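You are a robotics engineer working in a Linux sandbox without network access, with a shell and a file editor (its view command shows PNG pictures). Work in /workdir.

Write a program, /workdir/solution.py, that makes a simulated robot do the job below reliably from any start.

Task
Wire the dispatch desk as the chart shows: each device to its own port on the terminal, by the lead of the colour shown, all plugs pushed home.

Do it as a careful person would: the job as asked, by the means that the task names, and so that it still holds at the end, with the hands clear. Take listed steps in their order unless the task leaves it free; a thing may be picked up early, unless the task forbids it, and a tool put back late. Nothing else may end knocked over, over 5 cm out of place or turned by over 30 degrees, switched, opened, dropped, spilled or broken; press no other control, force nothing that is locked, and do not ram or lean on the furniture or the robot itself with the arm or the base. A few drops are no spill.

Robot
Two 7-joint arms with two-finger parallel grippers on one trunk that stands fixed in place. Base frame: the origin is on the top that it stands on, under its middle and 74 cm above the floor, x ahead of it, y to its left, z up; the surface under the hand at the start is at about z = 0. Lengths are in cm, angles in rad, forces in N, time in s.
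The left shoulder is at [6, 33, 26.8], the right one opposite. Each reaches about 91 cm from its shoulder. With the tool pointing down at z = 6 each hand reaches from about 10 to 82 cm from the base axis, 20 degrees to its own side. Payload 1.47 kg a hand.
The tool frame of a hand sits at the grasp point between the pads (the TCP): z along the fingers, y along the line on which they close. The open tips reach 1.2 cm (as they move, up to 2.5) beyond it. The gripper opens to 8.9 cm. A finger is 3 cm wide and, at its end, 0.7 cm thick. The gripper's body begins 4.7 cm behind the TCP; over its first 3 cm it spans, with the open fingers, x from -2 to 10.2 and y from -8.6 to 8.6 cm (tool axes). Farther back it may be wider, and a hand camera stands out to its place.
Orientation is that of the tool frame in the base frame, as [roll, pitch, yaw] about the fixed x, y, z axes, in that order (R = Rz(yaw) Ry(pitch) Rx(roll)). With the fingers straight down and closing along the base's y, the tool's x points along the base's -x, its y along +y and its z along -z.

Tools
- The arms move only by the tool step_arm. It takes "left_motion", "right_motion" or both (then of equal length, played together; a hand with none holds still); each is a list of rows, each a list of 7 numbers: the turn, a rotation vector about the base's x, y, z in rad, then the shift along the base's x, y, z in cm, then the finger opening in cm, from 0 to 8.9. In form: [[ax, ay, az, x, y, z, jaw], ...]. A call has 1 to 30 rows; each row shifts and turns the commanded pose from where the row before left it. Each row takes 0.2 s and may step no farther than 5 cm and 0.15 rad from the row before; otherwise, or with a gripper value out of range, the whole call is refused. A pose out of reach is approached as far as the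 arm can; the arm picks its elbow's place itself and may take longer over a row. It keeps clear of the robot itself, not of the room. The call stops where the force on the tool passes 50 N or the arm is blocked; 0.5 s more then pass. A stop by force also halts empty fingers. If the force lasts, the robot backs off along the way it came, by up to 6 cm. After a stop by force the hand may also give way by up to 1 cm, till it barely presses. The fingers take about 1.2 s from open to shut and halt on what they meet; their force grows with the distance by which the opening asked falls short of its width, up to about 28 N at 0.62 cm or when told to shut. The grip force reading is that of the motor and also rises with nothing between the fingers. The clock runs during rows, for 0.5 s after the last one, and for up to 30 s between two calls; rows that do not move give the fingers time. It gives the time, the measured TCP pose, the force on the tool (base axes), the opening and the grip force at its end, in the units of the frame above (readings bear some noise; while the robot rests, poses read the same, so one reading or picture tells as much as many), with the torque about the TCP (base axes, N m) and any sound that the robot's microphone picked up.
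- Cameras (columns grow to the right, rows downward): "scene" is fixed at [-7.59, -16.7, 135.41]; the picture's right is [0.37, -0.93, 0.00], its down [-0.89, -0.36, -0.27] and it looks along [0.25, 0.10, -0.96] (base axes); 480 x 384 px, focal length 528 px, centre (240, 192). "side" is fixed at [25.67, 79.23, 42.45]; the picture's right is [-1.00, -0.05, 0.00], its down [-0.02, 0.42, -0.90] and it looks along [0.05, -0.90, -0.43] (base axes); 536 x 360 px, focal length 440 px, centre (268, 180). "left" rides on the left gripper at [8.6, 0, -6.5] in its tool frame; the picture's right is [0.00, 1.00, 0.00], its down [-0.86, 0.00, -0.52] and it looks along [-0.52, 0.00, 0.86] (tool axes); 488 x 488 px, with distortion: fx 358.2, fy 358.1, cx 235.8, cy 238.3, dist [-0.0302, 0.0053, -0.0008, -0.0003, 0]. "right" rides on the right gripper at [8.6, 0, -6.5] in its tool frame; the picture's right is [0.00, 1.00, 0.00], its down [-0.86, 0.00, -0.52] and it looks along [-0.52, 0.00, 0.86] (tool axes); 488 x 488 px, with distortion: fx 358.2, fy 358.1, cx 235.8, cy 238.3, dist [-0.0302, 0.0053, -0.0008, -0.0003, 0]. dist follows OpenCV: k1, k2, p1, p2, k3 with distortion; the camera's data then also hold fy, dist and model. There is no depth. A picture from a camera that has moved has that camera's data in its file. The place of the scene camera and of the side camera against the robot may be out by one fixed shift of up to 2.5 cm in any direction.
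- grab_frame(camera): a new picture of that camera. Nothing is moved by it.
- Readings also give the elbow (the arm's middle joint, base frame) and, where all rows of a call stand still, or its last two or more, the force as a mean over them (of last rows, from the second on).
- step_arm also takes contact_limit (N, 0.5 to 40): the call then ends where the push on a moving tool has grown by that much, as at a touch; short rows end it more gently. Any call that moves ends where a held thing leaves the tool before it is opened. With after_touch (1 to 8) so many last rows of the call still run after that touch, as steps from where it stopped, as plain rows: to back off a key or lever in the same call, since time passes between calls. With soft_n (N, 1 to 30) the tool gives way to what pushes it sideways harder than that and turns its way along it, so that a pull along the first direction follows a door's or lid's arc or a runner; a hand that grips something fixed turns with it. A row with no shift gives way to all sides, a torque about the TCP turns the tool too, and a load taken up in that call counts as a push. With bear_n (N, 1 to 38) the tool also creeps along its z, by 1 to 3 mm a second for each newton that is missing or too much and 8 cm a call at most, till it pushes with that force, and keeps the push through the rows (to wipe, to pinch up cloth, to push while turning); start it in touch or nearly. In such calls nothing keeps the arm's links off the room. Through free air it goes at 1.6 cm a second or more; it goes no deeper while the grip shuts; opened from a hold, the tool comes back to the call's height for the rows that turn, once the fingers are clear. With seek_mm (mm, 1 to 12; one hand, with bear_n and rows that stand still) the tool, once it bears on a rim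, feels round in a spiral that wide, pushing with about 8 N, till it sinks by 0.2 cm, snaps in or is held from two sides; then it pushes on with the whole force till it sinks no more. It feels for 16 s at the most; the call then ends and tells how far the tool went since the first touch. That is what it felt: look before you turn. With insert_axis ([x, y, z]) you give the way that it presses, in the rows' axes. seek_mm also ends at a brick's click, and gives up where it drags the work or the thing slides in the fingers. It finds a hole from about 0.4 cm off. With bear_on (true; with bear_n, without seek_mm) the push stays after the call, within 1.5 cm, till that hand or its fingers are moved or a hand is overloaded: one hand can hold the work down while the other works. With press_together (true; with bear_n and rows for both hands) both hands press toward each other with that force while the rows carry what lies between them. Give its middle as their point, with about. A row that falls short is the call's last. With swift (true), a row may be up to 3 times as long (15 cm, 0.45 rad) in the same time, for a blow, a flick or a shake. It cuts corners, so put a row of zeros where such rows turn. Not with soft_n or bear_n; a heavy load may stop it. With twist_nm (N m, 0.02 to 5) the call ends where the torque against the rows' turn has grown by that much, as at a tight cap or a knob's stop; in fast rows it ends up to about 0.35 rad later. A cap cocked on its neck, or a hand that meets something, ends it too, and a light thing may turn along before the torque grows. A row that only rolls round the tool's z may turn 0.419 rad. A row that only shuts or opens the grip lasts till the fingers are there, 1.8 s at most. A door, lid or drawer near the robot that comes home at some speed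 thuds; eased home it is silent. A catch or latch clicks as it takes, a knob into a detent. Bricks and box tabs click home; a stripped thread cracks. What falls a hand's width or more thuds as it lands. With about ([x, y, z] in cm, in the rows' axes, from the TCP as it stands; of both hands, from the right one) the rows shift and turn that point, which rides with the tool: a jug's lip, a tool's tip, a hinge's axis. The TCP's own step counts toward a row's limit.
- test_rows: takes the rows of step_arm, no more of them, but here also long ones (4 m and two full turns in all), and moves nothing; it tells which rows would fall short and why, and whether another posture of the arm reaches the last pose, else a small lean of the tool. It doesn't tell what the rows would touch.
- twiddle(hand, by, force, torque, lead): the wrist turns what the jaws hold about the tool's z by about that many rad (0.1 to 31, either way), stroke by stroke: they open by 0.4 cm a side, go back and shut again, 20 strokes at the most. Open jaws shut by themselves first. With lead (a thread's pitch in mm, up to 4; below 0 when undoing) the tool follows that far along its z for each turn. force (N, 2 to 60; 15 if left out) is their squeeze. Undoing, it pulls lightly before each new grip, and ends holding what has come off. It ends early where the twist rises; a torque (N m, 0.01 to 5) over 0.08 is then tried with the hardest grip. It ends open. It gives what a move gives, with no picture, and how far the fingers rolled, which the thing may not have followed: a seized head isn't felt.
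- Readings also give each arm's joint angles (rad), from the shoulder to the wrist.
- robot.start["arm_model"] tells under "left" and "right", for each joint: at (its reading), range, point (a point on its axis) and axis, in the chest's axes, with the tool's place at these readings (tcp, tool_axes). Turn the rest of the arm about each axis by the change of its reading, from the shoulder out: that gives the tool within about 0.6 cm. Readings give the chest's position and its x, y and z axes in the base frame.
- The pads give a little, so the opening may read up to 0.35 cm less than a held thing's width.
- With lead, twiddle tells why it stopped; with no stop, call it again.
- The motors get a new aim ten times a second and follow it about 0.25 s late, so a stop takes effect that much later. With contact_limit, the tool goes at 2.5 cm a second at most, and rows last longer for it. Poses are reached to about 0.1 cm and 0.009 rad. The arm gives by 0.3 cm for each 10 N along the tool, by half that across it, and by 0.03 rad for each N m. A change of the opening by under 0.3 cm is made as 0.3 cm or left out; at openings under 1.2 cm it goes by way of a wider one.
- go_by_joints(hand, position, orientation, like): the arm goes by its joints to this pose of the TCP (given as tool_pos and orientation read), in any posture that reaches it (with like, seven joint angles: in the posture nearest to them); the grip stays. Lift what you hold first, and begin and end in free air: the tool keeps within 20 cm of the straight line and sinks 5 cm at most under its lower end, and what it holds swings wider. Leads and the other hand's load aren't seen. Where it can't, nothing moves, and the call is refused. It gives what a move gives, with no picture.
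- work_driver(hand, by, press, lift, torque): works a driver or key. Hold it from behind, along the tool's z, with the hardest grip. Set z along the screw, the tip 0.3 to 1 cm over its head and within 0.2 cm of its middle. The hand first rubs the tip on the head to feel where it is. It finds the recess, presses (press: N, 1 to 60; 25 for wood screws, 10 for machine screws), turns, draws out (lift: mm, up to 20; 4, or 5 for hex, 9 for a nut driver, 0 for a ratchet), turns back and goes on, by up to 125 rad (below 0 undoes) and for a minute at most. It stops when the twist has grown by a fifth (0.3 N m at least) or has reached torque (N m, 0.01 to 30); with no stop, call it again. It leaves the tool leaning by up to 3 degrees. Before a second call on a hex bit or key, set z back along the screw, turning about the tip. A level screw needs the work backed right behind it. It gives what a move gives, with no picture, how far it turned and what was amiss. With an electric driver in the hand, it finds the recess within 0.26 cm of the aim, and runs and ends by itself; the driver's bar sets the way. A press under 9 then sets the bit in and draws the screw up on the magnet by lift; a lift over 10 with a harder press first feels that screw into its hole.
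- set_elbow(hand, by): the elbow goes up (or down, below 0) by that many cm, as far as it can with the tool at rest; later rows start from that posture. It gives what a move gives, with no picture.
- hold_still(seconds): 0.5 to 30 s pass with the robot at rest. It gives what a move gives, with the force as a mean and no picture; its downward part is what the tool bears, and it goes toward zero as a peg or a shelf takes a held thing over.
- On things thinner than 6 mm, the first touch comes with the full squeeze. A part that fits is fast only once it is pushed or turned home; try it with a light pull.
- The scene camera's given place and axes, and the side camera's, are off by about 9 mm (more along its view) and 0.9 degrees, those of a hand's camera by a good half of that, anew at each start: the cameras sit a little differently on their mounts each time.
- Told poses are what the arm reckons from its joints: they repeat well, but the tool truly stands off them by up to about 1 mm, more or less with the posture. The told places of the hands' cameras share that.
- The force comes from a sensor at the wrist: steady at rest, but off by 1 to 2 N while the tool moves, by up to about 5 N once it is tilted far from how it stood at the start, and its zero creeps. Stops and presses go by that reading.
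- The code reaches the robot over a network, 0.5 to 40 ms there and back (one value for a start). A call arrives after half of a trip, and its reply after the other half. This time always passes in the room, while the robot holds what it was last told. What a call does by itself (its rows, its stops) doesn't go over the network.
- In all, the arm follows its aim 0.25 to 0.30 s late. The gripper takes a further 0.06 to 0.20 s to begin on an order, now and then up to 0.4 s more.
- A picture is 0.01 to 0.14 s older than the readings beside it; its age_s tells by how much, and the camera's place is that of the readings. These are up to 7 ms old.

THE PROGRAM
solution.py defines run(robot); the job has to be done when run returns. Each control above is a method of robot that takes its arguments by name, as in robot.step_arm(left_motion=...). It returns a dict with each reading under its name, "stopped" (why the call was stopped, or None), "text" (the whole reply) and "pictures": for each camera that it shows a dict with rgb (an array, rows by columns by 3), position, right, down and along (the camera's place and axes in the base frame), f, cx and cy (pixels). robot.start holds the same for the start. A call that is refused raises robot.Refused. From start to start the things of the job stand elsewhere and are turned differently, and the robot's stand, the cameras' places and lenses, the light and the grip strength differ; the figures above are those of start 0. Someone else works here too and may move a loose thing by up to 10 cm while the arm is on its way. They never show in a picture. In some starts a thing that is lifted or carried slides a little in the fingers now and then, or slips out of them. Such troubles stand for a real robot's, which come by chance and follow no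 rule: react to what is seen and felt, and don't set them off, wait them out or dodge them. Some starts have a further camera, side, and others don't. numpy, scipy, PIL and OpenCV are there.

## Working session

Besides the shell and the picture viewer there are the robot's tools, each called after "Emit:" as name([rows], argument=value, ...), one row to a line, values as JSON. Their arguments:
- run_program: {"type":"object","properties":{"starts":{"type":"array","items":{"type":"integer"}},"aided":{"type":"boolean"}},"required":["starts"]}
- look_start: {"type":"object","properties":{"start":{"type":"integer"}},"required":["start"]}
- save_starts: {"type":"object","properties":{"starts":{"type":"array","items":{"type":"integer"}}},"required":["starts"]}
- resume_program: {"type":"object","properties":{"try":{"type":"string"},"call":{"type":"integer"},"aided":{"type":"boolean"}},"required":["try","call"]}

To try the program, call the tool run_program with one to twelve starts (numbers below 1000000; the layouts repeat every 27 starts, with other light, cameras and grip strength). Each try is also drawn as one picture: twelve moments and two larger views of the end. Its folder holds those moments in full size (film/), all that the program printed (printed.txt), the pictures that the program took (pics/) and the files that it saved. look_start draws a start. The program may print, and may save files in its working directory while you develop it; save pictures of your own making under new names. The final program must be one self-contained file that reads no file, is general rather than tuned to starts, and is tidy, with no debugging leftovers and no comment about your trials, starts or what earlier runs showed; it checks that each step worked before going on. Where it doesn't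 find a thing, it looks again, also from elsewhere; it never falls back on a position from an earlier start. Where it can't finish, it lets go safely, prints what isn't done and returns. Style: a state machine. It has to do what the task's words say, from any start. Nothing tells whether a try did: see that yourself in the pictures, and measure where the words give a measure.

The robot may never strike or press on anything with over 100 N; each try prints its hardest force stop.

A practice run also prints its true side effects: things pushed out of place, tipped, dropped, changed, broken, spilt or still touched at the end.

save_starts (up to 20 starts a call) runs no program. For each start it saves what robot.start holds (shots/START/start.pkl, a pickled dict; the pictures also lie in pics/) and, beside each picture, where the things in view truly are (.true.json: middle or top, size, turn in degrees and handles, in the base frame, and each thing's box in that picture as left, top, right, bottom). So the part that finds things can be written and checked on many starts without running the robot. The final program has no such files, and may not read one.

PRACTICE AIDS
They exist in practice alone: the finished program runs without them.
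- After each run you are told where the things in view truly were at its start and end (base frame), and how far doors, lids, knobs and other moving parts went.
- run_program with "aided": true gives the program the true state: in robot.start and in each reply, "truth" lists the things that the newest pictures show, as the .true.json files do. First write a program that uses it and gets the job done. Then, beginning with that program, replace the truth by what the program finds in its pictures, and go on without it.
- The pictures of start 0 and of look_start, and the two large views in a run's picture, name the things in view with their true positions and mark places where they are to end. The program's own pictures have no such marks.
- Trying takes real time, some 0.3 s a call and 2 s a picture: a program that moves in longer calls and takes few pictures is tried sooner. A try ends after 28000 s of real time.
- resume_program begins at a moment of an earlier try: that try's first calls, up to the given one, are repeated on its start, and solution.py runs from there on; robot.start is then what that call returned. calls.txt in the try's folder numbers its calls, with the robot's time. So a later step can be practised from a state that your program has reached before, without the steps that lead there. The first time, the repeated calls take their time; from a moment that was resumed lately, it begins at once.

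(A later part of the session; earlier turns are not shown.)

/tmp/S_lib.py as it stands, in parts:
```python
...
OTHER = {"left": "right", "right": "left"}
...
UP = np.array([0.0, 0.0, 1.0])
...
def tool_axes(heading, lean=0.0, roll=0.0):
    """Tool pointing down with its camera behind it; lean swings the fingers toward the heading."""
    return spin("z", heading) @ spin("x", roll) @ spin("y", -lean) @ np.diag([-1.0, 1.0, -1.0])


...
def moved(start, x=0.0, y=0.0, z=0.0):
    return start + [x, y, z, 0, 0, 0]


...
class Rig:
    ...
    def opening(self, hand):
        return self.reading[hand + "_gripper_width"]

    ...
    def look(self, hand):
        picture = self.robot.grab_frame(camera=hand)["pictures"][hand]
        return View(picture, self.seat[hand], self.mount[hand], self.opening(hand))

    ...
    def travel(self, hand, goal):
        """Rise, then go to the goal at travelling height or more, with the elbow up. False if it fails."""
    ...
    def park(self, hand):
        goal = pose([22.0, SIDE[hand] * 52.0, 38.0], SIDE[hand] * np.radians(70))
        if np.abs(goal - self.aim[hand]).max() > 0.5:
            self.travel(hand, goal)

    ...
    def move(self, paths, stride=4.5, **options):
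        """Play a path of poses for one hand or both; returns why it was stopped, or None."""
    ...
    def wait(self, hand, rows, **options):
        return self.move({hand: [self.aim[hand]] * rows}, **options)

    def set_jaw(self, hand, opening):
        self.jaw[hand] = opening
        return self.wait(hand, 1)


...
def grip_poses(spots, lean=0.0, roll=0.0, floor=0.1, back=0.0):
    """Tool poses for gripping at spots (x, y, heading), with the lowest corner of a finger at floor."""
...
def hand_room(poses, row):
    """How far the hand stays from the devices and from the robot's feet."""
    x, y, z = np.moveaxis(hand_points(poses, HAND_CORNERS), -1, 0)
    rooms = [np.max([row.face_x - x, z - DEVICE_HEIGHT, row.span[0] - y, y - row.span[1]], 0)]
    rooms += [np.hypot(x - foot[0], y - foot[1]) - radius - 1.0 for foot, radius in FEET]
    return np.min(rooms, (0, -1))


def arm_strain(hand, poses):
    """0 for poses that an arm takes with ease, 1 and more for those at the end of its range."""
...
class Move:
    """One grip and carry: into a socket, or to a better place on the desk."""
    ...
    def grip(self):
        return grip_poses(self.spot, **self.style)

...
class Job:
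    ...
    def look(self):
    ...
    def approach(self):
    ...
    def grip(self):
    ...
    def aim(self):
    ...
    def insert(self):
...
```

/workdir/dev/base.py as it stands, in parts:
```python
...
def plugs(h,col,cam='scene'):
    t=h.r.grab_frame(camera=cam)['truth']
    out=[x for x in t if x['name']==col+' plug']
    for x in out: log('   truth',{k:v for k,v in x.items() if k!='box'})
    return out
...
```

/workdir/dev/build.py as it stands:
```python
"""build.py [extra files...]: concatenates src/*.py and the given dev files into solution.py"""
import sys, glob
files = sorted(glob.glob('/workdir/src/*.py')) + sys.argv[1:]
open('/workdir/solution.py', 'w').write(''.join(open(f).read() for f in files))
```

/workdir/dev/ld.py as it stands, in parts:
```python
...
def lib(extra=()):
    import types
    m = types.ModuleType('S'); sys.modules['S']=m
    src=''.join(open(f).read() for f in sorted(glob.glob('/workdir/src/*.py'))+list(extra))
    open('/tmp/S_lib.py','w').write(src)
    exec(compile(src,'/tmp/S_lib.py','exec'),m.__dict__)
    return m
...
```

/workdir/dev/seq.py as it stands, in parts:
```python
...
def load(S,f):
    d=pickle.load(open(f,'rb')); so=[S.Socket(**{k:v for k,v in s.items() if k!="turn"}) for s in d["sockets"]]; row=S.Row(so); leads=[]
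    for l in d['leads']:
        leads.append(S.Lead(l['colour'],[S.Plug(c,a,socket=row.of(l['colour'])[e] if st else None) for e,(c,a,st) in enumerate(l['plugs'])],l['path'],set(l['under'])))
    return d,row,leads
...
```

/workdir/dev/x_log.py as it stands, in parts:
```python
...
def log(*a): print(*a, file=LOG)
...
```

```bash
cd /workdir; grep -E "MOVE|leads" runs/029_start51/log.txt | cut -c1-230 | head -70; cat dev/seq.py | head -40; cat dev/x_exp.py | head -60
```

```text
   leads [('red', 36.6, [0, 1], '', [0.94, 0.76]), ('yellow', 39.5, [0, 1], '', [0.92, 0.72]), ('green', 36.9, [0, 1], '', [0.65, 0.97]), ('blue', 47.8, [0, 1], '', [0.98, 0.93]), ('white', 39.9, [0, 1], '', [0.8, 0.97])]
   MOVE 1 bpL cost -1.47 way [[30.0, 24.0, 94.0], [24.0, 46.0, 94.0]] style {'roll': 0.0, 'floor': 0.1} lift 5.0 clock 43.1 real 118 call 37
   leads [('red', 36.6, [0, 1], '', [0.93, 0.75]), ('yellow', 39.5, [0, 1], {'blue'}, [0.93, 0.73]), ('green', 36.9, [0, 1], '', [0.73, 0.96]), ('blue', 47.6, [0, 1], '', [0.95, 0.75]), ('white', 39.8, [0, 1], '', [0.82, 0.97])]
   MOVE 2 wIL cost -3.72 way [[27.0, -1.0, 99.0], [18.0, -0.0, 99.0], [18.0, 2.0, 59.0], [34.0, -6.0, 0.0]] style {'lean': 0.21, 'floor': 0.42, 'back': 0.6} lift 5.0 clock 99.0 real 281 call 64
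   leads [('red', 36.6, [0, 1], '', [0.91, 0.71]), ('yellow', 39.6, [0, 1], {'blue'}, [0.9, 0.74]), ('green', 36.9, [0, 1], '', [0.72, 0.95]), ('blue', 47.6, [0, 1], '', [0.97, 0.75]), ('white', 40.0, [1], '', [1.0, 0.93])]
   MOVE 3 wIR cost -1.59 way [[30.0, -31.0, -51.0], [31.0, -30.0, -34.0], [32.0, -30.0, -17.0], [34.0, -29.0, 0.0]] style {'lean': 0.21, 'floor': 0.1, 'back': 0.6} lift 5.0 clock 165.8 real 487 call 96
   leads [('red', 36.6, [0, 1], '', [0.94, 0.74]), ('yellow', 39.7, [0, 1], {'blue'}, [0.95, 0.72]), ('green', 36.9, [0, 1], '', [0.66, 0.95]), ('blue', 47.6, [0, 1], '', [0.99, 0.75]), ('white', 39.8, [], '', [1.0, 1.0])]
   MOVE 4 bpR cost -0.22 way [[31.0, -1.0, -77.0], [27.0, -3.0, -77.0]] style {'roll': 0.0, 'floor': 0.1} lift 5.0 clock 215.1 real 618 call 125
   leads [('red', 36.6, [0, 1], '', [0.91, 0.76]), ('yellow', 39.7, [0, 1], {'blue'}, [0.93, 0.77]), ('green', 36.9, [0, 1], '', [0.7, 0.95]), ('blue', 47.7, [0, 1], '', [0.95, 0.76]), ('white', 39.9, [], '', [1.0, 1.0])]
   MOVE 5 yIR cost -0.38 way [[22.0, 3.0, -98.0], [26.0, -11.0, -65.0], [30.0, -25.0, -33.0], [34.0, -39.0, 0.0]] style {'lean': 0.21, 'floor': 0.45, 'back': 0.6} lift 5.0 clock 258.5 real 733 call 151
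   leads [('red', 36.5, [0, 1], '', [0.74, 0.95]), ('yellow', 39.3, [0, 1], {'blue', 'red'}, [0.91, 0.87]), ('green', 36.8, [0, 1], '', [0.7, 0.96]), ('blue', 47.9, [0, 1], '', [0.95, 0.8]), ('white', 39.9, [], '', [1.0, 1.0])]
   MOVE 6 bIL cost -1.49 way [[27.0, -7.0, -55.0], [26.0, -4.0, -55.0], [26.0, 2.0, -33.0], [34.0, 2.0, 0.0]] style {'lean': 0.21, 'floor': 0.52, 'back': 0.6} lift 5.0 clock 324.9 real 1052 call 182
   leads [('red', 36.5, [0, 1], '', [0.76, 0.9]), ('yellow', 39.4, [0, 1], {'red'}, [0.9, 0.89]), ('green', 36.8, [0, 1], '', [0.67, 0.94]), ('blue', 47.8, [0], '', [0.96, 1.0]), ('white', 39.9, [], '', [1.0, 1.0])]
   MOVE 7 rpL22 cost -2.28 way [[18.0, -9.0, 85.0], [12.0, 21.0, 85.0]] style {'roll': 0.38, 'floor': 0.1} lift 5.0 clock 383.5 real 1222 call 212
   leads [('red', 36.2, [0, 1], '', [0.77, 0.97]), ('yellow', 39.3, [0, 1], {'red'}, [0.89, 0.97]), ('green', 36.9, [0, 1], {'red'}, [0.73, 0.96]), ('blue', 47.8, [0], '', [0.92, 1.0]), ('white', 39.9, [], '', [1.0, 1.0])]
   MOVE 8 yIR cost -1.51 way [[27.0, -2.0, 47.0], [26.0, -5.0, 47.0], [26.0, -9.0, 28.0], [34.0, -9.0, 0.0]] style {'lean': 0.21, 'floor': 0.1, 'back': 0.6} lift 5.0 clock 437.0 real 1384 call 241
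   leads [('red', 36.6, [0, 1], '', [0.8, 0.89]), ('yellow', 39.7, [1], {'red'}, [1.0, 0.92]), ('green', 36.8, [0, 1], {'red'}, [0.66, 0.95]), ('blue', 47.8, [0], '', [0.98, 1.0]), ('white', 40.0, [], {'yellow'}, [1.0, 1.0])]
   MOVE 9 yIR cost -1.48 way [[28.0, -34.0, -48.0], [30.0, -36.0, -32.0], [32.0, -38.0, -16.0], [34.0, -39.0, 0.0]] style {'lean': 0.21, 'floor': 0.1, 'back': 0.6} lift 5.0 clock 486.4 real 1543 call 271
   leads [('red', 36.6, [0, 1], '', [0.86, 0.94]), ('yellow', 39.7, [], {'red'}, [1.0, 1.0]), ('green', 36.9, [0, 1], {'yellow', 'red'}, [0.71, 0.92]), ('blue', 47.8, [0], '', [0.91, 1.0]), ('white', 40.0, [], {'yellow', 'red'}, [
   MOVE 10 rIL cost -0.76 way [[13.0, 9.0, 103.0], [18.0, 8.0, 103.0], [18.0, 6.0, 62.0], [34.0, -2.0, 0.0]] style {'lean': 0.21, 'floor': 0.1, 'back': 0.6} lift 5.0 clock 539.6 real 1722 call 301
   leads [('red', 36.3, [0, 1], '', [0.92, 0.89]), ('yellow', 39.8, [], {'red'}, [1.0, 1.0]), ('green', 36.9, [0, 1], '', [0.65, 0.96]), ('blue', 47.8, [0], '', [0.97, 1.0]), ('white', 40.1, [], {'yellow', 'red'}, [1.0, 1.0])]
   MOVE 11 rcL cost -2.18 way [[20.0, -6.0, -107.0], [12.0, 9.0, -107.0]] style {'roll': 0.0, 'floor': 0.08} lift 2.5 clock 614.2 real 2015 call 334
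   leads [('red', 36.4, [0, 1], '', [0.81, 0.87]), ('yellow', 39.8, [], '', [1.0, 1.0]), ('green', 37.0, [0, 1], {'red'}, [0.72, 0.94]), ('blue', 47.8, [0], '', [0.93, 1.0]), ('white', 40.1, [], {'yellow', 'red'}, [1.0, 1.0])]
   MOVE 12 bIR cost -0.84 way [[25.0, 39.0, 68.0], [30.0, 39.0, 68.0], [30.0, 40.0, 41.0], [34.0, 32.0, 0.0]] style {'lean': 0.21, 'floor': 0.27, 'back': 0.6} lift 5.0 clock 658.0 real 2221 call 361
   leads [('red', 36.4, [0, 1], '', [0.8, 0.86]), ('yellow', 39.9, [], '', [1.0, 1.0]), ('green', 36.9, [0, 1], {'red'}, [0.72, 0.94]), ('blue', 48.1, [], '', [1.0, 1.0]), ('white', 40.0, [], {'yellow', 'red'}, [1.0, 1.0])]
   MOVE 13 gIL cost 0.38 way [[17.0, 3.0, 88.0], [30.0, 13.0, 88.0], [30.0, 33.0, 53.0], [34.0, 17.0, 0.0]] style {'lean': 0.21, 'floor': 0.14, 'back': 0.6} lift 5.0 clock 714.4 real 2402 call 391
   leads [('red', 36.4, [0, 1], '', [0.83, 0.86]), ('yellow', 39.9, [], '', [1.0, 1.0]), ('green', 37.4, [1], '', [1.0, 0.75]), ('blue', 48.1, [], {'green'}, [1.0, 1.0]), ('white', 40.1, [], {'yellow', 'red'}, [1.0, 1.0])]
   MOVE 14 gIL cost -1.03 way [[23.0, -4.0, -54.0], [26.0, -1.0, -36.0], [30.0, 2.0, -18.0], [34.0, 5.0, 0.0]] style {'lean': 0.21, 'floor': 0.4, 'back': 0.6} lift 5.0 clock 788.2 real 2681 call 424
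   leads [('red', 36.3, [0, 1], '', [0.83, 0.86]), ('yellow', 39.9, [], '', [1.0, 1.0]), ('green', 37.2, [], '', [1.0, 1.0]), ('blue', 48.1, [], {'green'}, [1.0, 1.0]), ('white', 40.1, [], {'yellow', 'red'}, [1.0, 1.0])]
   MOVE 15 rpL16 cost -0.31 way [[17.0, 16.0, 57.0], [23.0, 38.0, 57.0]] style {'roll': 0.28, 'floor': 0.1} lift 5.0 clock 834.6 real 2817 call 454
   leads [('red', 36.7, [0, 1], '', [0.77, 0.82]), ('yellow', 39.8, [], {'white'}, [1.0, 1.0]), ('green', 37.2, [], '', [1.0, 1.0]), ('blue', 48.1, [], {'green'}, [1.0, 1.0]), ('white', 39.9, [], {'yellow'}, [1.0, 1.0])]
   MOVE 16 rIR cost 0.78 way [[23.0, 4.0, -66.0], [22.0, -4.0, -66.0], [22.0, -19.0, -40.0], [34.0, -19.0, 0.0]] style {'lean': 0.21, 'floor': 0.46, 'back': 0.6} lift 5.0 clock 883.3 real 2932 call 482
   leads [('red', 36.3, [0, 1], '', [0.97, 0.96]), ('yellow', 39.8, [], {'red', 'white'}, [1.0, 1.0]), ('green', 37.2, [], '', [1.0, 1.0]), ('blue', 48.2, [], {'green'}, [1.0, 1.0]), ('white', 40.0, [], {'yellow', 'red'}, [1.0, 1.
   MOVE 17 rcR cost 2.10 way [[20.0, -2.0, -91.0], [15.0, -11.0, -120.0]] style {'roll': 0.0, 'floor': 0.08} lift 2.0 clock 948.7 real 3121 call 520
   leads [('red', 36.5, [0, 1], '', [0.72, 0.9]), ('yellow', 39.8, [], {'red', 'white'}, [1.0, 1.0]), ('green', 37.2, [], '', [1.0, 1.0]), ('blue', 48.1, [], {'green'}, [1.0, 1.0]), ('white', 40.1, [], {'yellow', 'red'}, [1.0, 1.0
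   MOVE 18 rIL cost -1.57 way [[34.0, -20.0, 13.0], [34.0, -20.0, 9.0], [34.0, -19.0, 4.0], [34.0, -19.0, 0.0]] style {'lean': 0.21, 'floor': 0.1, 'back': 0.6} lift 5.0 clock 988.5 real 3218 call 546
   leads [('red', 36.5, [0, 1], '', [0.83, 0.99]), ('yellow', 39.8, [], {'white'}, [1.0, 1.0]), ('green', 37.2, [], '', [1.0, 1.0]), ('blue', 48.1, [], {'green'}, [1.0, 1.0]), ('white', 40.0, [], {'yellow', 'red'}, [1.0, 1.0])]
   MOVE 19 rTR6 cost -1.30 way [[22.0, -18.0, -173.0], [22.0, -18.0, -173.0]] style {'roll': -0.1, 'floor': 0.0} lift 5.0 clock 1047.9 real 3392 call 578
   leads [('red', 36.5, [0, 1], '', [0.83, 0.99]), ('yellow', 39.9, [], {'white'}, [1.0, 1.0]), ('green', 37.2, [], '', [1.0, 1.0]), ('blue', 48.2, [], {'green'}, [1.0, 1.0]), ('white', 39.9, [], {'yellow', 'red'}, [1.0, 1.0])]
   MOVE 20 rIR cost 1.37 way [[28.0, -16.0, 11.0], [30.0, -17.0, 7.0], [32.0, -18.0, 4.0], [34.0, -19.0, 0.0]] style {'lean': 0.21, 'floor': 0.45, 'back': 0.6} lift 5.0 clock 1090.3 real 3495 call 605
   leads [('red', 36.2, [0, 1], '', [0.84, 0.89]), ('yellow', 39.9, [], {'white'}, [1.0, 1.0]), ('green', 37.1, [], '', [1.0, 1.0]), ('blue', 48.1, [], {'green'}, [1.0, 1.0]), ('white', 39.9, [], {'yellow'}, [1.0, 1.0])]
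   MOVE 21 rpL16 cost -0.22 way [[18.0, 4.0, 43.0], [24.0, 42.0, 43.0]] style {'roll': 0.28, 'floor': 0.1} lift 5.0 clock 1157.9 real 3706 call 637
   leads [('red', 36.4, [0, 1], '', [0.83, 0.85]), ('yellow', 39.9, [], {'white'}, [1.0, 1.0]), ('green', 37.1, [], '', [1.0, 1.0]), ('blue', 48.1, [], {'green'}, [1.0, 1.0]), ('white', 39.9, [], {'yellow'}, [1.0, 1.0])]
   MOVE 22 rpL cost 2.66 way [[19.0, 9.0, 107.0], [23.0, 6.0, 107.0]] style {'roll': 0.0, 'floor': 0.1} lift 5.0 clock 1212.1 real 3848 call 666
   leads [('red', 36.4, [0, 1], '', [0.88, 0.82]), ('yellow', 39.9, [], {'white'}, [1.0, 1.0]), ('green', 37.3, [], '', [1.0, 1.0]), ('blue', 48.1, [], {'green'}, [1.0, 1.0]), ('white', 39.9, [], {'yellow'}, [1.0, 1.0])]
   MOVE 23 rTL6 cost -0.26 way [[19.0, 14.0, -85.0], [19.0, 14.0, -85.0]] style {'roll': -0.1, 'floor': 0.0} lift 5.0 clock 1252.2 real 3945 call 692
   leads [('red', 36.5, [0, 1], '', [0.85, 0.84]), ('yellow', 39.9, [], {'white'}, [1.0, 1.0]), ('green', 37.2, [], '', [1.0, 1.0]), ('blue', 48.2, [], {'green'}, [1.0, 1.0]), ('white', 39.9, [], {'yellow'}, [1.0, 1.0])]
   MOVE 24 rIL cost 0.24 way [[23.0, 6.0, -64.0], [22.0, 1.0, -64.0], [22.0, -9.0, -38.0], [34.0, -19.0, 0.0]] style {'lean': 0.21, 'floor': 0.1, 'back': 0.6} lift 5.0 clock 1294.2 real 4054 call 719
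   leads [('red', 36.5, [0, 1], '', [0.95, 0.95]), ('yellow', 39.9, [], {'white'}, [1.0, 1.0]), ('green', 37.2, [], '', [1.0, 1.0]), ('blue', 48.1, [], {'green'}, [1.0, 1.0]), ('white', 39.9, [], {'yellow', 'red'}, [1.0, 1.0])]
   MOVE 25 rTR6 cost -1.05 way [[15.0, 5.0, -140.0], [15.0, 5.0, -140.0]] style {'roll': 0.1, 'floor': 0.0} lift 5.0 clock 1366.9 real 4280 call 753
   leads [('red', 36.5, [0, 1], '', [0.93, 0.96]), ('yellow', 39.9, [], {'white'}, [1.0, 1.0]), ('green', 37.2, [], '', [1.0, 1.0]), ('blue', 48.1, [], {'green'}, [1.0, 1.0]), ('white', 39.9, [], {'yellow', 'red'}, [1.0, 1.0])]
   MOVE 26 rTR6 cost -1.30 way [[22.0, -14.0, -20.0], [22.0, -14.0, -20.0]] style {'roll': 0.1, 'floor': 0.0} lift 5.0 clock 1409.0 real 4365 call 780
   leads [('red', 36.5, [0, 1], '', [0.92, 0.95]), ('yellow', 39.9, [], {'white'}, [1.0, 1.0]), ('green', 37.2, [], '', [1.0, 1.0]), ('blue', 48.2, [], {'green'}, [1.0, 1.0]), ('white', 39.9, [], {'yellow', 'red'}, [1.0, 1.0])]
   MOVE 27 rIL cost -1.87 way [[20.0, 8.0, 35.0], [22.0, 10.0, 35.0], [22.0, 14.0, 21.0], [34.0, -2.0, 0.0]] style {'lean': 0.21, 'floor': 0.1, 'back': 0.6} lift 5.0 clock 1448.0 real 4454 call 807
   leads [('red', 36.1, [0, 1], '', [0.89, 0.89]), ('yellow', 39.8, [], {'white'}, [1.0, 1.0]), ('green', 37.1, [], '', [1.0, 1.0]), ('blue', 48.1, [], {'green'}, [1.0, 1.0]), ('white', 39.9, [], {'yellow', 'red'}, [1.0, 1.0])]
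   MOVE 28 rTR6 cost -0.20 way [[23.0, -7.0, -157.0], [23.0, -7.0, -157.0]] style {'roll': -0.1, 'floor': 0.0} lift 5.0 clock 1524.1 real 4700 call 841
   leads [('red', 36.1, [0, 1], '', [0.89, 0.87]), ('yellow', 39.9, [], {'white'}, [1.0, 1.0]), ('green', 37.2, [], '', [1.0, 1.0]), ('blue', 48.1, [], {'green'}, [1.0, 1.0]), ('white', 39.9, [], {'yellow', 'red'}, [1.0, 1.0])]
   MOVE 29 rIL cost -1.41 way [[27.0, -3.0, 34.0], [22.0, 2.0, 34.0], [22.0, 14.0, 20.0], [34.0, -2.0, 0.0]] style {'lean': 0.21, 'floor': 0.1, 'back': 0.6} lift 5.0 clock 1566.8 real 4796 call 868
   leads [('red', 35.8, [0, 1], '', [0.86, 0.91]), ('yellow', 39.9, [], {'white'}, [1.0, 1.0]), ('green', 37.2, [], '', [1.0, 1.0]), ('blue', 48.0, [], {'green'}, [1.0, 1.0]), ('white', 39.9, [], {'yellow', 'red'}, [1.0, 1.0])]
   MOVE 30 rTR6 cost -0.81 way [[19.0, -7.0, -162.0], [19.0, -7.0, -162.0]] style {'roll': 0.1, 'floor': 0.0} lift 5.0 clock 1649.2 real 5069 call 902
   leads [('red', 35.8, [0, 1], '', [0.88, 0.96]), ('yellow', 39.8, [], {'white'}, [1.0, 1.0]), ('green', 37.3, [], '', [1.0, 1.0]), ('blue', 48.2, [], {'green'}, [1.0, 1.0]), ('white', 39.8, [], {'yellow', 'red'}, [1.0, 1.0])]
   MOVE 31 rIR cost -0.32 way [[26.0, -4.0, 45.0], [22.0, -6.0, 45.0], [22.0, -12.0, 27.0], [34.0, -2.0, 0.0]] style {'lean': 0.21, 'floor': 0.1, 'back': 0.6} lift 5.0 clock 1691.0 real 5178 call 929
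   leads [('red', 35.8, [0, 1], '', [0.88, 0.89]), ('yellow', 39.9, [], {'white'}, [1.0, 1.0]), ('green', 37.2, [], '', [1.0, 1.0]), ('blue', 48.2, [], {'green'}, [1.0, 1.0]), ('white', 39.8, [], {'yellow', 'red'}, [1.0, 1.0])]
   MOVE 32 rTL6 cost -0.51 way [[22.0, -7.0, 7.0], [22.0, -7.0, 7.0]] style {'roll': 0.1, 'floor': 0.0} lift 5.0 clock 1764.8 real 5415 call 963
   leads [('red', 35.8, [0, 1], '', [0.9, 0.9]), ('yellow', 39.9, [], {'white'}, [1.0, 1.0]), ('green', 37.2, [], '', [1.0, 1.0]), ('blue', 48.1, [], {'green'}, [1.0, 1.0]), ('white', 39.8, [], {'yellow', 'red'}, [1.0, 1.0])]
   MOVE 33 rIR cost -0.62 way [[27.0, -3.0, 27.0], [26.0, 2.0, 27.0], [26.0, 14.0, 16.0], [34.0, -2.0, 0.0]] style {'lean': 0.21, 'floor': 0.1, 'back': 0.6} lift 5.0 clock 1808.9 real 5519 call 990
   leads [('red', 35.7, [0, 1], '', [0.88, 0.97]), ('yellow', 39.9, [], {'white'}, [1.0, 1.0]), ('green', 37.2, [], '', [1.0, 1.0]), ('blue', 48.1, [], {'green'}, [1.0, 1.0]), ('white', 39.9, [], {'yellow', 'red'}, [1.0, 1.0])]
   MOVE 34 rTR6 cost -0.90 way [[16.0, -7.0, -149.0], [16.0, -7.0, -149.0]] style {'roll': 0.1, 'floor': 0.0} lift 5.0 clock 1890.1 real 5801 call 1024
   leads [('red', 35.8, [0, 1], '', [0.87, 0.98]), ('yellow', 39.8, [], {'white'}, [1.0, 1.0]), ('green', 37.2, [], '', [1.0, 1.0]), ('blue', 48.1, [], {'green'}, [1.0, 1.0]), ('white', 39.9, [], {'yellow', 'red'}, [1.0, 1.0])]
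   MOVE 35 rIL cost 0.58 way [[26.0, -2.0, 42.0], [22.0, 3.0, 42.0], [22.0, 14.0, 25.0], [34.0, -2.0, 0.0]] style {'lean': 0.21, 'floor': 0.1, 'back': 0.6} lift 5.0 clock 1932.9 real 5918 call 1051
"""seq.py run first last [cols] [scale]: desk pictures before each move with the plan drawn on them"""
import sys,re; sys.path.insert(0,'/workdir/dev')
from data import *
def load(S,f):
    d=pickle.load(open(f,'rb')); so=[S.Socket(**{k:v for k,v in s.items() if k!="turn"}) for s in d["sockets"]]; row=S.Row(so); leads=[]
    for l in d['leads']:
        leads.append(S.Lead(l['colour'],[S.Plug(c,a,socket=row.of(l['colour'])[e] if st else None) for e,(c,a,st) in enumerate(l['plugs'])],l['path'],set(l['under'])))
    return d,row,leads
def looks(S,run,pic,n=6):
    m=pickle.load(open(run+'/mounts.pkl','rb'))
    fs=[f for f in sorted(glob.glob(run+'/p*_look.pkl')) if int(re.search(r'/p(\d+)_',f).group(1))<pic]
    fs.sort(key=lambda f:int(re.search(r'/p(\d+)_',f).group(1)))
    return [view(S,f,m) for f in fs[-n:]]
def desk(S,run,k,res=0.2,marks=True):
    d,row,leads=load(S,f'{run}/m{k:02d}.pkl'); im,px=draw_desk(S,looks(S,run,d['pic']),[],row.middle,res)
    if marks:
        cv2.polylines(im,[np.array([px(p) for p in d['way']])],False,(255,0,255),1); cv2.circle(im,px(d['way'][0]),7,(255,0,255),1)
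        for p in d['shape']: cv2.circle(im,px(p),1,(0,0,0),-1)
    miss=''.join(c[0] for c in S.COLOURS if c not in [l.colour for l in leads])
    return im[5:,20:-20],f"{k} {d['tag']} {d['cost']:.1f} {'-'+miss if miss else ''}"
if __name__=='__main__':
    S=lib(); run='/workdir/runs/'+sys.argv[1]; ks=[k for k in range(int(sys.argv[2]),int(sys.argv[3])+1) if os.path.exists(f'{run}/m{k:02d}.pkl')]
    res=float(sys.argv[5]) if len(sys.argv)>5 else 0.2
    ims,labs=zip(*[desk(S,run,k,res) for k in ks]); montage([i.copy() for i in ims],int(sys.argv[4]) if len(sys.argv)>4 else 3,1.0,'/workdir/dev/v/m.png',labels=labs)

def run(robot):
    spy = Spy(robot); job = Job(spy); rig = job.rig; hand = 'right'
    socket = Socket(np.array([38.96, -19.0, 3.31]), 'slot', 'red', True); job.row = Row([socket]); job.doubtful = [socket]
    rig.mount = pickle.load(open('/workdir/runs/025_start57/mounts.pkl', 'rb')) if False else rig.mount
    rig.jaw[hand] = 6.5; job.pressing = hand, socket, 0.47
    state = State.PRESS
    while state in (State.PRESS, State.CHECK): state = getattr(job, state.value)()
    print(state, socket)
```

```bash
cd /workdir; for f in runs/*/printed.txt; do if grep -qE "\b[rygbw]T[LR]" $f; then echo "$f: $(tail -2 $f | tr '\n' ' ' | cut -c1-600)"; fi; done; ls runs | wc -l; du -sh runs; df -h . | tail -1
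```

```text
runs/015_start17/printed.txt: Not done: no plug is home in the sockets for green at y = 17, green at y = 5, red at y = -2, white at y = -6, yellow at y = -9, red at y = -19, yellow at y = -40 gpR gTR gpR gcR gcR !plan>finish clock 570 real 1490 
runs/020_start30/printed.txt: Not done: no plug is home in the sockets for blue at y = 31, blue at y = 2, white at y = -6, white at y = -29 rTL6 !carry>turn rcR rIL !plan>finish clock 764 real 406 
runs/029_start51/printed.txt: Not done: no plug is home in the sockets for red at y = -2, red at y = -19 bpL wIL wIR bpR yIR !stop bIL rpL22 yIR yIR rIL !insert>put_down rcL bIR gIL gIL rpL16 rIR !nosnap rcR rIL !insert>put_down rTR6 rIR !insert>put_down rpL16 rpL rTL6 rIL !insert>put_down rTR6 rTR6 rIL !insert>put_down rTR6 rIL !insert>put_down rTR6 rIR !insert>put_down rTL6 rIR !insert>put_down rTR6 rIL !insert>put_down rTL6 rIR !insert>put_down rIL !insert>put_down rTR6 !plan>plan rIR !insert>put_down rTL6 rIL !insert>put_down !look>finish clock 2433 real 7579 
94
7.1G	runs
/dev/vda        252G  8.7G   73G  11% /
```

```bash
cd /workdir; python3 dev/seq.py 029_start51 5 10 3 0.18; ls dev; cat dev/ed.py
```

```text
ba.pkl
ba.py
base.py
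build.py
burials.py
data.py
ed.py
fails.py
finger.py
finger2.py
geo.py
hand.pkl
ins.sh
lay.pkl
ld.py
lg.sh
mk_hand.py
mk_lay.py
mk_resume.py
mock.sh
mont.py
mounts.pkl
multi.py
near.py
pics.py
rolled.py
seq.py
src_014
src_021
src_022
src_025
src_029
t_ba.py
t_cal.py
t_grips.py
t_hand.py
t_hand2.py
t_inhand.py
t_inhand2.py
t_inhand3.py
t_kinds.py
t_leads.py
t_move.py
t_plan.py
t_pre.py
t_refit.py
t_rod.py
t_sock2.py
t_tilt.py
t_white.py
v
x_collect.py
x_exp.py
x_log.py
x_res.py
x_run.py
x_state.py
x_turn.py
def sub(path, *pairs):
    path='/workdir/'+path; s=open(path).read()
    for a,b in pairs:
        if isinstance(a,tuple):
            i=s.index(a[0]); j=s.index(a[1],i) if a[1] else len(s); s=s[:i]+b+s[j:]
        else:
            assert a in s,(path,a); s=s.replace(a,b)
    open(path,'w').write(s)
```

View /workdir/dev/v/m.png

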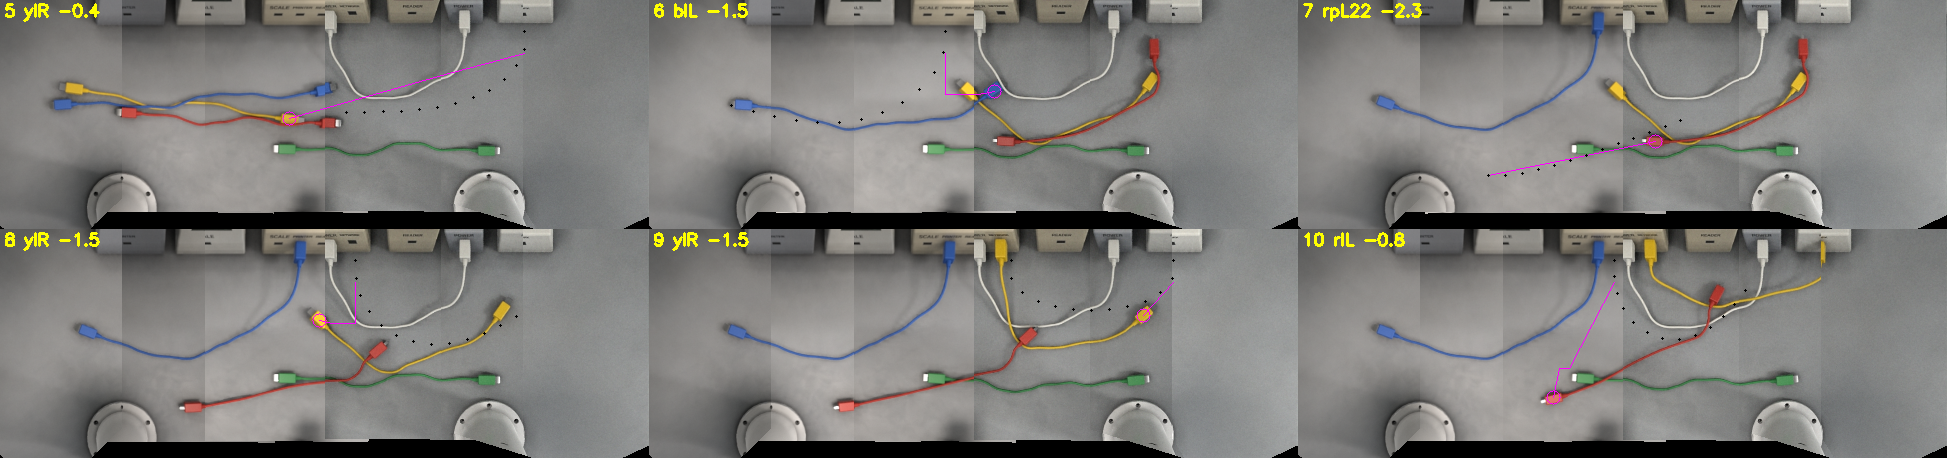

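```bash
cd /workdir; cat > dev/e_lib.py <<'EOF'
rig = job.rig
def get(colour):
    job.look()
    return next(l for l in job.leads if l.colour == colour)
def take_plug(colour, end, hand, roll, half=0, lead=None):
    lead = lead or get(colour); plug = lead.plugs[end]
    spot = np.r_[plug.centre[:2], plug.heading + np.pi * half]
    job.move = Move(0, 0, hand, lead, plug, spot, dict(roll=np.radians(roll), floor=0.1), np.array([spot, spot]), 5.0, lead.nodes)
    rig.park(OTHER[hand]); log('travel', rig.travel(hand, job.move.grip))
    log('approach', job.approach()); log('grip', job.grip(), 'WIDTH', rig.opening(hand))
    print('grip', colour, end, roll, 'width', rig.opening(hand))
    return job.move
def snap(hand, tag):
    rig.robot.tag = tag; rig.look(hand)
def roll_to(move, spot, roll, over=None, jaw=2.45):
    hand = move.hand; r = np.radians(roll)
    end = grip_poses(spot, roll=r, floor=-0.1)
    rig.move({hand: [moved(rig.aim[hand], z=0.6)]}, stride=0.3)
    rig.move({hand: [moved(move.grip, z=5), moved(grip_poses(spot, **move.style), z=5)]}, stride=0.5, contact_limit=6)
    if over:
        rig.move({hand: [moved(grip_poses(spot, roll=np.radians(over)), z=9)]}, stride=0.5)
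    rig.move({hand: [moved(end, z=4)]}, stride=0.5, contact_limit=6)
    snap(hand, 'rolled')
    rig.move({hand: [end]}, stride=0.5, contact_limit=4)
    snap(hand, 'down')
    rig.set_jaw(hand, jaw); rig.wait(hand, 2)
    snap(hand, 'open')
    out = -tool_axes(*rig.aim[hand][3:])[:, 2] * [1, 1, 0]; out = out / np.linalg.norm(out)
    away = moved(rig.aim[hand], *(2.5 * out + 0.1 * UP))
    rig.move({hand: [away]}, stride=0.3)
    snap(hand, 'away')
    rig.move({hand: [moved(away, z=4), moved(grip_poses(spot), z=7)]}, stride=1.0)
    snap(hand, 'above')
EOF
cat > dev/e1.py <<'EOF'
m = take_plug('red', 0, 'right', 28)
roll_to(m, np.r_[20.0, 20.0, m.spot[2]], -55)
get('red')
EOF
python3 - <<'EOF'
import sys; sys.path.insert(0,'/workdir/dev')
from data import *
import seq
S=lib(); d,row,leads=seq.load(S,'/workdir/runs/029_start51/m08.pkl')
l=leads[0]; p=l.plugs[0]; print(p.centre,np.degrees(p.heading), l.plugs[1].centre)
for half in (0,-1,1):
  for hand in S.HANDS:
    for roll in (-28,28):
      sp=np.r_[p.centre[:2],p.heading+np.pi*half]; g=S.grip_poses(sp,roll=np.radians(roll)); e=S.grip_poses(np.r_[20,20,sp[2]],roll=-np.sign(roll)*np.radians(55))
      print(half,hand,roll,S.hand_room(g,row).round(1),S.arm_strain(hand,g).round(2),S.hand_room(e,row).round(1),S.arm_strain(hand,e).round(2))
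EOF
```

```text
[11.28388732 20.37313761  0.92991781] 93.38137444447177 [ 21.33679742 -13.0617403    0.67932073]
0 left -28 -0.2 2.0 -2.1 0.0
0 left 28 3.3 0.0 0.7 2.0
0 right -28 -0.2 2.0 -2.1 0.25
0 right 28 3.3 2.14 0.7 2.0
-1 left -28 0.1 0.95 -4.3 2.0
-1 left 28 -5.2 2.0 -2.1 2.19
-1 right -28 0.1 2.0 -4.3 2.0
-1 right 28 -5.2 2.0 -2.1 0.0
1 left -28 0.1 1.04 -4.3 4.0
1 left 28 -5.2 4.0 -2.1 0.7
1 right -28 0.1 4.3 -4.3 4.3
1 right 28 -5.2 4.3 -2.1 2.3
```

```bash
cd /workdir; python3 - <<'EOF'
import sys; sys.path.insert(0,'/workdir/dev')
from data import *
import seq
S=lib(); d,row,leads=seq.load(S,'/workdir/runs/029_start51/m08.pkl')
for hand in ('left',):
 for roll in (-55,55):
  for h in (90,60,30,0):
    print(hand,roll,h)
    for x in (16,22,28):
        print('  ',x,[ (lambda e: f"{S.hand_room(e,row):.0f}/{S.arm_strain(hand,e):.1f}")(S.grip_poses(np.r_[x,y,np.radians(h)],roll=np.radians(roll))) for y in (30,20,10,0,-10)])
EOF
```

```text
left -55 90
   16 ['-7/2.0', '-0/1.6', '-4/0.0', '-1/0.0', '-2/2.0']
   22 ['-5/2.0', '-0/2.0', '-1/0.0', '-1/0.0', '-1/2.0']
   28 ['-5/2.0', '1/2.0', '-1/0.0', '-1/0.0', '-1/2.0']
left -55 60
   16 ['-6/4.3', '-7/2.0', '-0/2.0', '-3/0.0', '-1/0.1']
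   22 ['-7/2.8', '-6/2.0', '-0/2.0', '-2/0.0', '-2/1.0']
   28 ['-4/2.1', '-2/2.0', '-2/2.0', '3/0.0', '-4/0.0']
left -55 30
   16 ['-4/3.8', '-4/4.3', '-4/2.0', '-3/2.0', '-3/0.0']
   22 ['-6/2.3', '-5/2.1', '-5/2.0', '2/2.0', '-0/0.0']
   28 ['-1/0.7', '0/2.0', '-3/2.0', '5/1.6', '6/0.0']
left -55 0
   16 ['-4/1.7', '-6/2.3', '-2/2.0', '0/2.0', '-1/0.0']
   22 ['-1/0.7', '-2/1.4', '2/2.0', '5/0.7', '5/0.0']
   28 ['4/0.3', '4/0.2', '5/0.0', '5/0.0', '5/0.0']
left 55 90
   16 ['1/0.0', '1/0.0', '1/0.0', '1/0.0', '1/0.0']
   22 ['-4/0.0', '-4/0.0', '-4/0.0', '-4/0.0', '-4/0.0']
   28 ['-4/0.0', '-4/0.0', '-4/0.0', '-4/0.0', '-4/0.0']
left 55 60
   16 ['1/0.0', '1/0.0', '1/0.0', '1/0.0', '1/1.2']
   22 ['-4/0.0', '-4/0.0', '-4/0.0', '-4/0.0', '-4/0.0']
   28 ['-5/0.0', '-5/0.0', '-5/0.0', '-5/0.0', '-5/0.3']
left 55 30
   16 ['1/0.0', '5/0.0', '4/0.0', '5/1.3', '2/2.0']
   22 ['1/0.0', '1/0.0', '1/0.0', '1/0.0', '1/1.6']
   28 ['-4/0.0', '-4/0.0', '-4/0.0', '-4/0.0', '-4/1.1']
left 55 0
   16 ['1/0.0', '1/0.0', '-1/2.0', '0/2.0', '-2/2.0']
   22 ['3/0.0', '6/0.0', '5/0.0', '5/0.3', '2/2.0']
   28 ['5/0.0', '5/0.0', '5/0.0', '5/0.0', '5/1.0']
```

```bash
cd /workdir; cat > dev/e1.py <<'EOF'
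m = take_plug('red', 0, 'left', 28)
roll_to(m, np.r_[28.0, 18.0, 0.2], -55)
get('red')
EOF
python3 dev/mk_resume.py 029_start51 8 0 "$(cat dev/e_lib.py dev/e1.py)"
```

```text
resume at call 238
```

Emit:
resume_program(try="029_start51", call=238)

```text
start 51: the program ran to its end; ended at 510 s after 60 calls; force stops 0; side effects: none; picture: runs/030_start51/film.png
truly, at the start (base frame, cm): blue lead middle [32.5, 0.1, 0.3]; blue plug middle [30.4, 23.5, 0.8], turned 5.0 degrees; blue plug middle [34.7, -23.2, 0.8], turned -175.0 degrees; green lead middle [16.3, -14.5, 0.3]; green plug middle [16.6, 3.4, 0.8], turned -1.0 degrees; green plug middle [16.1, -32.5, 0.8], turned 179.0 degrees; red lead middle [21.7, 13.7, 0.8]; red plug middle [23.0, 31.7, 0.8], turned -3.0 degrees; red plug middle [21.1, -4.1, 0.8], turned 177.0 degrees; white lead middle [30.4, -20.4, 0.3]; white plug middle [27.1, -1.2, 0.8], turned 10.0 degrees; white plug middle [33.6, -39.6, 0.8], turned -170.0 degrees; yellow lead middle [24.6, 22.3, 0.3]; yellow plug middle [27.3, 41.7, 0.8], turned -8.0 degrees; yellow plug middle [21.8, 2.8, 0.8], turned 172.0 degrees; wiring chart middle [63.3, -3.0, 13.3], turned -94.0 degrees
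truly, at the end (base frame, cm): blue lead middle [24.4, 17.3, 1.1]; blue plug middle [24.8, 39.1, 0.8], turned -21.0 degrees; blue plug middle [37.3, 1.7, 3.5], turned -93.0 degrees; green lead middle [15.9, -14.5, 0.3]; green plug middle [16.5, 3.4, 0.8], turned -4.0 degrees; green plug middle [16.1, -32.5, 0.8], turned 179.0 degrees; red lead middle [19.5, 4.3, 0.9]; red plug middle [29.0, 18.0, 0.9], turned 39.0 degrees; red plug middle [21.1, -11.4, 0.9], turned 122.0 degrees; white lead middle [28.9, -16.9, 1.6]; white plug middle [37.5, -5.6, 3.4], turned -90.0 degrees; white plug middle [37.4, -29.0, 3.4], turned -90.0 degrees; yellow lead middle [21.1, -18.7, 0.3]; yellow plug middle [26.9, -2.3, 0.8], turned -43.0 degrees; yellow plug middle [28.3, -35.3, 0.8], turned -125.0 degrees
grip red 0 28 width 2.01
Not done: no plug is home in the sockets for blue at y = 32, green at y = 17, green at y = 5, red at y = -2, yellow at y = -9, red at y = -19, yellow at y = -39
!plan>finish clock 510 real 1875
```

```bash
cd /workdir; sed -n '/approach/,$p' runs/030_start51/log.txt | cut -c1-200 | head -50; ls runs/030_start51/*.pkl | xargs -n1 basename | tr '\n' ' '; cat dev/pics.py
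```

```text
== approach
   #14 [444.4] l [12.5, 20.49, 10.11] h95.4 l0.1 r27.9 F[0.9, 1.4, 1.1] w2.55 q[0.8, -0.8, -0.2, 3.1, 0.2, 1.2, -0.9]   (2s)
   pic p006_left_approach
   fit red q0.88 [11.36 20.44  0.83] d [ 0.02 -0.01 -0.14] [ 1.16 -3.18 -1.25]
approach State.GRIP
== grip
   #16 [449.2] l [12.5, 20.48, 3.04] h94.3 l0.1 r28.0 F[0.8, 1.2, 1.5] w2.55 q[0.9, -0.4, -0.2, 3.1, 0.3, 0.8, -1.1] {'contact_limit': 4} stopped in row 20 (left hand): the force on the tool changed b
        ["stopped in row 20 (left hand): the force on the tool changed by as much as was asked; the commanded pose now lies on the row's line, as far along as the tool got"]
   #17 [450.0] l [12.6, 20.48, 2.99] h94.3 l0.1 r27.9 F[2.3, 3.2, 5.1] w2.55 q[0.9, -0.4, -0.2, 3.1, 0.3, 0.8, -1.1]   (1s)
   #18 [451.3] l [12.55, 20.45, 2.96] h93.8 l0.1 r27.9 F[1.2, 1.2, 4.9] w2.01 q[0.9, -0.4, -0.2, 3.1, 0.3, 0.8, -1.1]   (4s)
   #19 [452.3] l [12.55, 20.45, 2.96] h93.8 l0.1 r27.9 F[1.2, 1.4, 4.8] w2.01 q[0.9, -0.4, -0.2, 3.1, 0.3, 0.8, -1.1]   (2s)
grip State.CARRY WIDTH 2.01
   #20 [453.5] l [12.41, 20.53, 3.47] h93.8 l0.1 r27.9 F[1.0, 1.3, 0.7] w1.87 q[0.8, -0.4, -0.2, 3.1, 0.3, 0.9, -1.1]   (5s)
   #21 [460.1] l [22.08, 18.31, 8.16] h43.5 l0.0 r27.7 F[1.6, 1.4, 0.2] w1.84 q[0.9, -0.2, -0.2, 2.7, -0.1, 1.1, -1.6] {'contact_limit': 6}  (32s)
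   #22 [463.2] l [28.34, 16.9, 8.16] h11.1 l0.3 r27.9 F[2.0, 1.0, 0.1] w1.84 q[1.0, -0.1, -0.1, 2.6, -0.3, 1.1, -1.9] {'contact_limit': 6}  (17s)
   #23 [467.9] l [27.75, 19.88, 6.97] h11.2 l0.2 r-55.1 F[-1.7, -0.1, -0.7] w1.84 q[0.6, -1.5, -2.2, 3.1, -1.3, 0.9, -2.7] {'contact_limit': 6}  (18s)
   pic p007_left_rolled
   #25 [470.1] l [27.72, 19.86, 2.97] h11.1 l0.2 r-55.0 F[-1.9, -0.3, -1.0] w1.84 q[0.7, -1.5, -2.3, 3.0, -1.5, 0.8, -2.7] {'contact_limit': 4}  (26s)
   pic p008_left_down
   #27 [471.4] l [27.69, 19.84, 3.01] h11.1 l0.0 r-55.0 F[-1.9, -0.8, 1.3] w2.41 q[0.7, -1.5, -2.3, 3.0, -1.5, 0.8, -2.7]   (12s)
   #28 [472.3] l [27.7, 19.86, 2.99] h11.3 l0.0 r-55.0 F[-2.1, -0.7, 1.5] w2.41 q[0.7, -1.5, -2.3, 3.0, -1.5, 0.8, -2.7]   (9s)
   pic p009_left_open
   #30 [474.8] l [27.17, 22.28, 3.04] h11.2 l0.2 r-55.0 F[-1.2, -1.0, 1.1] w2.41 q[0.6, -1.5, -2.3, 3.0, -1.4, 0.9, -2.8]   (13s)
   pic p010_left_away
   #32 [477.8] l [28.08, 18.01, 9.51] h11.2 l-0.0 r0.3 F[-0.1, 0.2, -0.3] w2.41 q[1.7, -1.1, -1.2, 2.8, -1.1, 1.2, -1.5]   (7s)
   pic p011_left_above
== look
   #34 [479.2] l [28.03, 18.03, 25.09] h11.2 l0.1 r-0.0 F[-0.2, 0.0, -0.3] w2.41 q[1.7, -1.2, -0.8, 2.5, -0.7, 1.6, -1.6]   (3s)
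   #35 [481.1] go_by_jointsl [25.01, 9.48, 27.05] h-0.1 l-20.0 r-0.1 F[0.7, 1.0, 0.4] w2.41 q[0.9, -0.4, -0.2, 2.3, 0.2, 1.5, -2.4] {'hand': 'left', 'position': [25.01020283863133, 9.536633087004883, 
   #36 [483.1] go_by_jointsr [25.03, -16.42, 27.0] h0.1 l-20.0 r-0.2 F[0.5, 0.5, 0.7] w8.87 q[0.9, -0.5, -0.3, 2.4, 0.1, 1.6, -2.5] {'hand': 'right', 'position': [25.01020283863133, -16.46336691299511
   #37 [484.9] l [25.0, 9.52, 27.04] h-0.1 l-20.0 r-0.1 F[0.8, 1.0, 0.5] w8.87 q[0.9, -0.4, -0.2, 2.3, 0.2, 1.5, -2.4]   (4s)
   #37 [484.9] r [25.07, -16.46, 27.02] h-0.1 l-20.0 r-0.0 F[0.4, 0.4, 0.8] w8.87 q[0.9, -0.6, -0.3, 2.4, 0.1, 1.6, -2.5]   (4s)
   pic p012_left_look
   pic p013_right_look
   #40 [486.5] l [25.0, 26.55, 27.0] h-0.0 l-20.0 r-0.2 F[0.8, 1.0, 0.4] w8.87 q[0.7, -0.7, -0.4, 2.5, -0.1, 1.7, -2.7]   (4s)
   #40 [486.5] r [24.95, -33.49, 27.01] h-16.5 l-20.0 r0.0 F[0.3, 0.5, 0.7] w8.87 q[0.6, -0.8, -0.5, 2.5, -0.2, 1.7, -2.6]   (4s)
   pic p014_left_look
   pic p015_right_look
   #43 [488.4] l [24.98, 43.55, 27.02] h44.0 l-20.1 r-0.3 F[-0.1, 0.5, 0.3] w8.87 q[0.3, -0.8, -0.7, 2.4, -0.3, 1.7, -2.5]   (4s)
   #43 [488.4] r [25.03, -50.5, 27.0] h-57.6 l-19.9 r0.1 F[0.1, 0.7, 1.0] w8.87 q[0.3, -0.8, -0.8, 2.3, -0.3, 1.7, -2.4]   (4s)
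   pic p016_left_look
   pic p017_right_look
   leads [('red', 36.3, [0, 1], '', [0.95, 0.94]), ('yellow', 39.4, [0, 1], {'red'}, [0.9, 0.93]), ('green', 36.9, [0, 1], '', [0.68, 0.96]), ('blue', 47.8, [0], {'red'}, [0.99, 1.0]), ('white', 39.9,
== look
   #46 [493.3] go_by_jointsl [25.07, 9.63, 26.99] h0.0 l-19.9 r-0.0 F[0.8, 0.9, 0.5] w8.87 q[0.9, -0.4, -0.2, 2.3, 0.2, 1.5, -2.4] {'hand': 'left', 'position': [25.01020283863133, 9.536633087004883, 2
   #47 [494.9] go_by_jointsr [25.01, -16.47, 27.0] h-0.1 l-20.2 r0.1 F[0.6, 0.2, 0.8] w8.87 q[0.9, -0.6, -0.3, 2.4, 0.1, 1.6, -2.5] {'hand': 'right', 'position': [25.01020283863133, -16.46336691299511
   #48 [496.4] l [24.95, 9.54, 26.99] h0.0 l-19.9 r-0.0 F[0.8, 0.9, 0.3] w8.87 q[0.9, -0.4, -0.2, 2.3, 0.2, 1.5, -2.4]   (4s)
   #48 [496.4] r [25.06, -16.52, 26.97] h-0.0 l-20.2 r-0.0 F[0.4, 0.2, 0.7] w8.87 q[0.9, -0.6, -0.3, 2.4, 0.1, 1.6, -2.5]   (4s)
   pic p018_left_look
   pic p019_right_look
mounts.pkl p000_left_look.pkl p001_right_look.pkl p002_left_look.pkl p003_right_look.pkl p004_left_look.pkl p005_right_look.pkl p006_left_approach.pkl p007_left_rolled.pkl p008_left_down.pkl p009_left_open.pkl p010_left_away.pkl p011_left_above.pkl p012_left_look.pkl p013_right_look.pkl p014_left_look.pkl p015_right_look.pkl p016_left_look.pkl p017_right_look.pkl p018_left_look.pkl p019_right_look.pkl p020_left_look.pkl p021_right_look.pkl p022_left_look.pkl p023_right_look.pkl """pics.py cols scale [crop=x0,y0,x1,y1] run:num ... : montage of logged pictures"""
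import sys,os; sys.path.insert(0,'/workdir/dev')
from ld import *
a=sys.argv[1:]; cols=int(a[0]); scale=float(a[1]); a=a[2:]; crop=None
if a[0].startswith('crop='): crop=list(map(int,a[0][5:].split(','))); a=a[1:]
ims=[];labs=[]
for s in a:
    r,ns=s.split(':')
    for n in ns.split(','):
        f=glob.glob(f'/workdir/runs/{r}/p{int(n):03d}_*.pkl')[0]; im=bgr(f)[::-1,::-1]
        if crop: im=im[crop[1]:crop[3],crop[0]:crop[2]]
        im=np.clip((im-float(os.environ.get("LO",0)))*float(os.environ.get("GAIN",1)),0,255).astype(np.uint8)
        ims.append(np.ascontiguousarray(im)); labs.append(r.split('start')[1]+' '+f.split('/')[-1][1:-4])
montage(ims,cols,scale,'/workdir/dev/v/m.png',labels=labs)
```

```bash
cd /workdir; python3 dev/pics.py 3 1.0 030_start51:6,7,8,9,10,11
```

```text
(no output)
```

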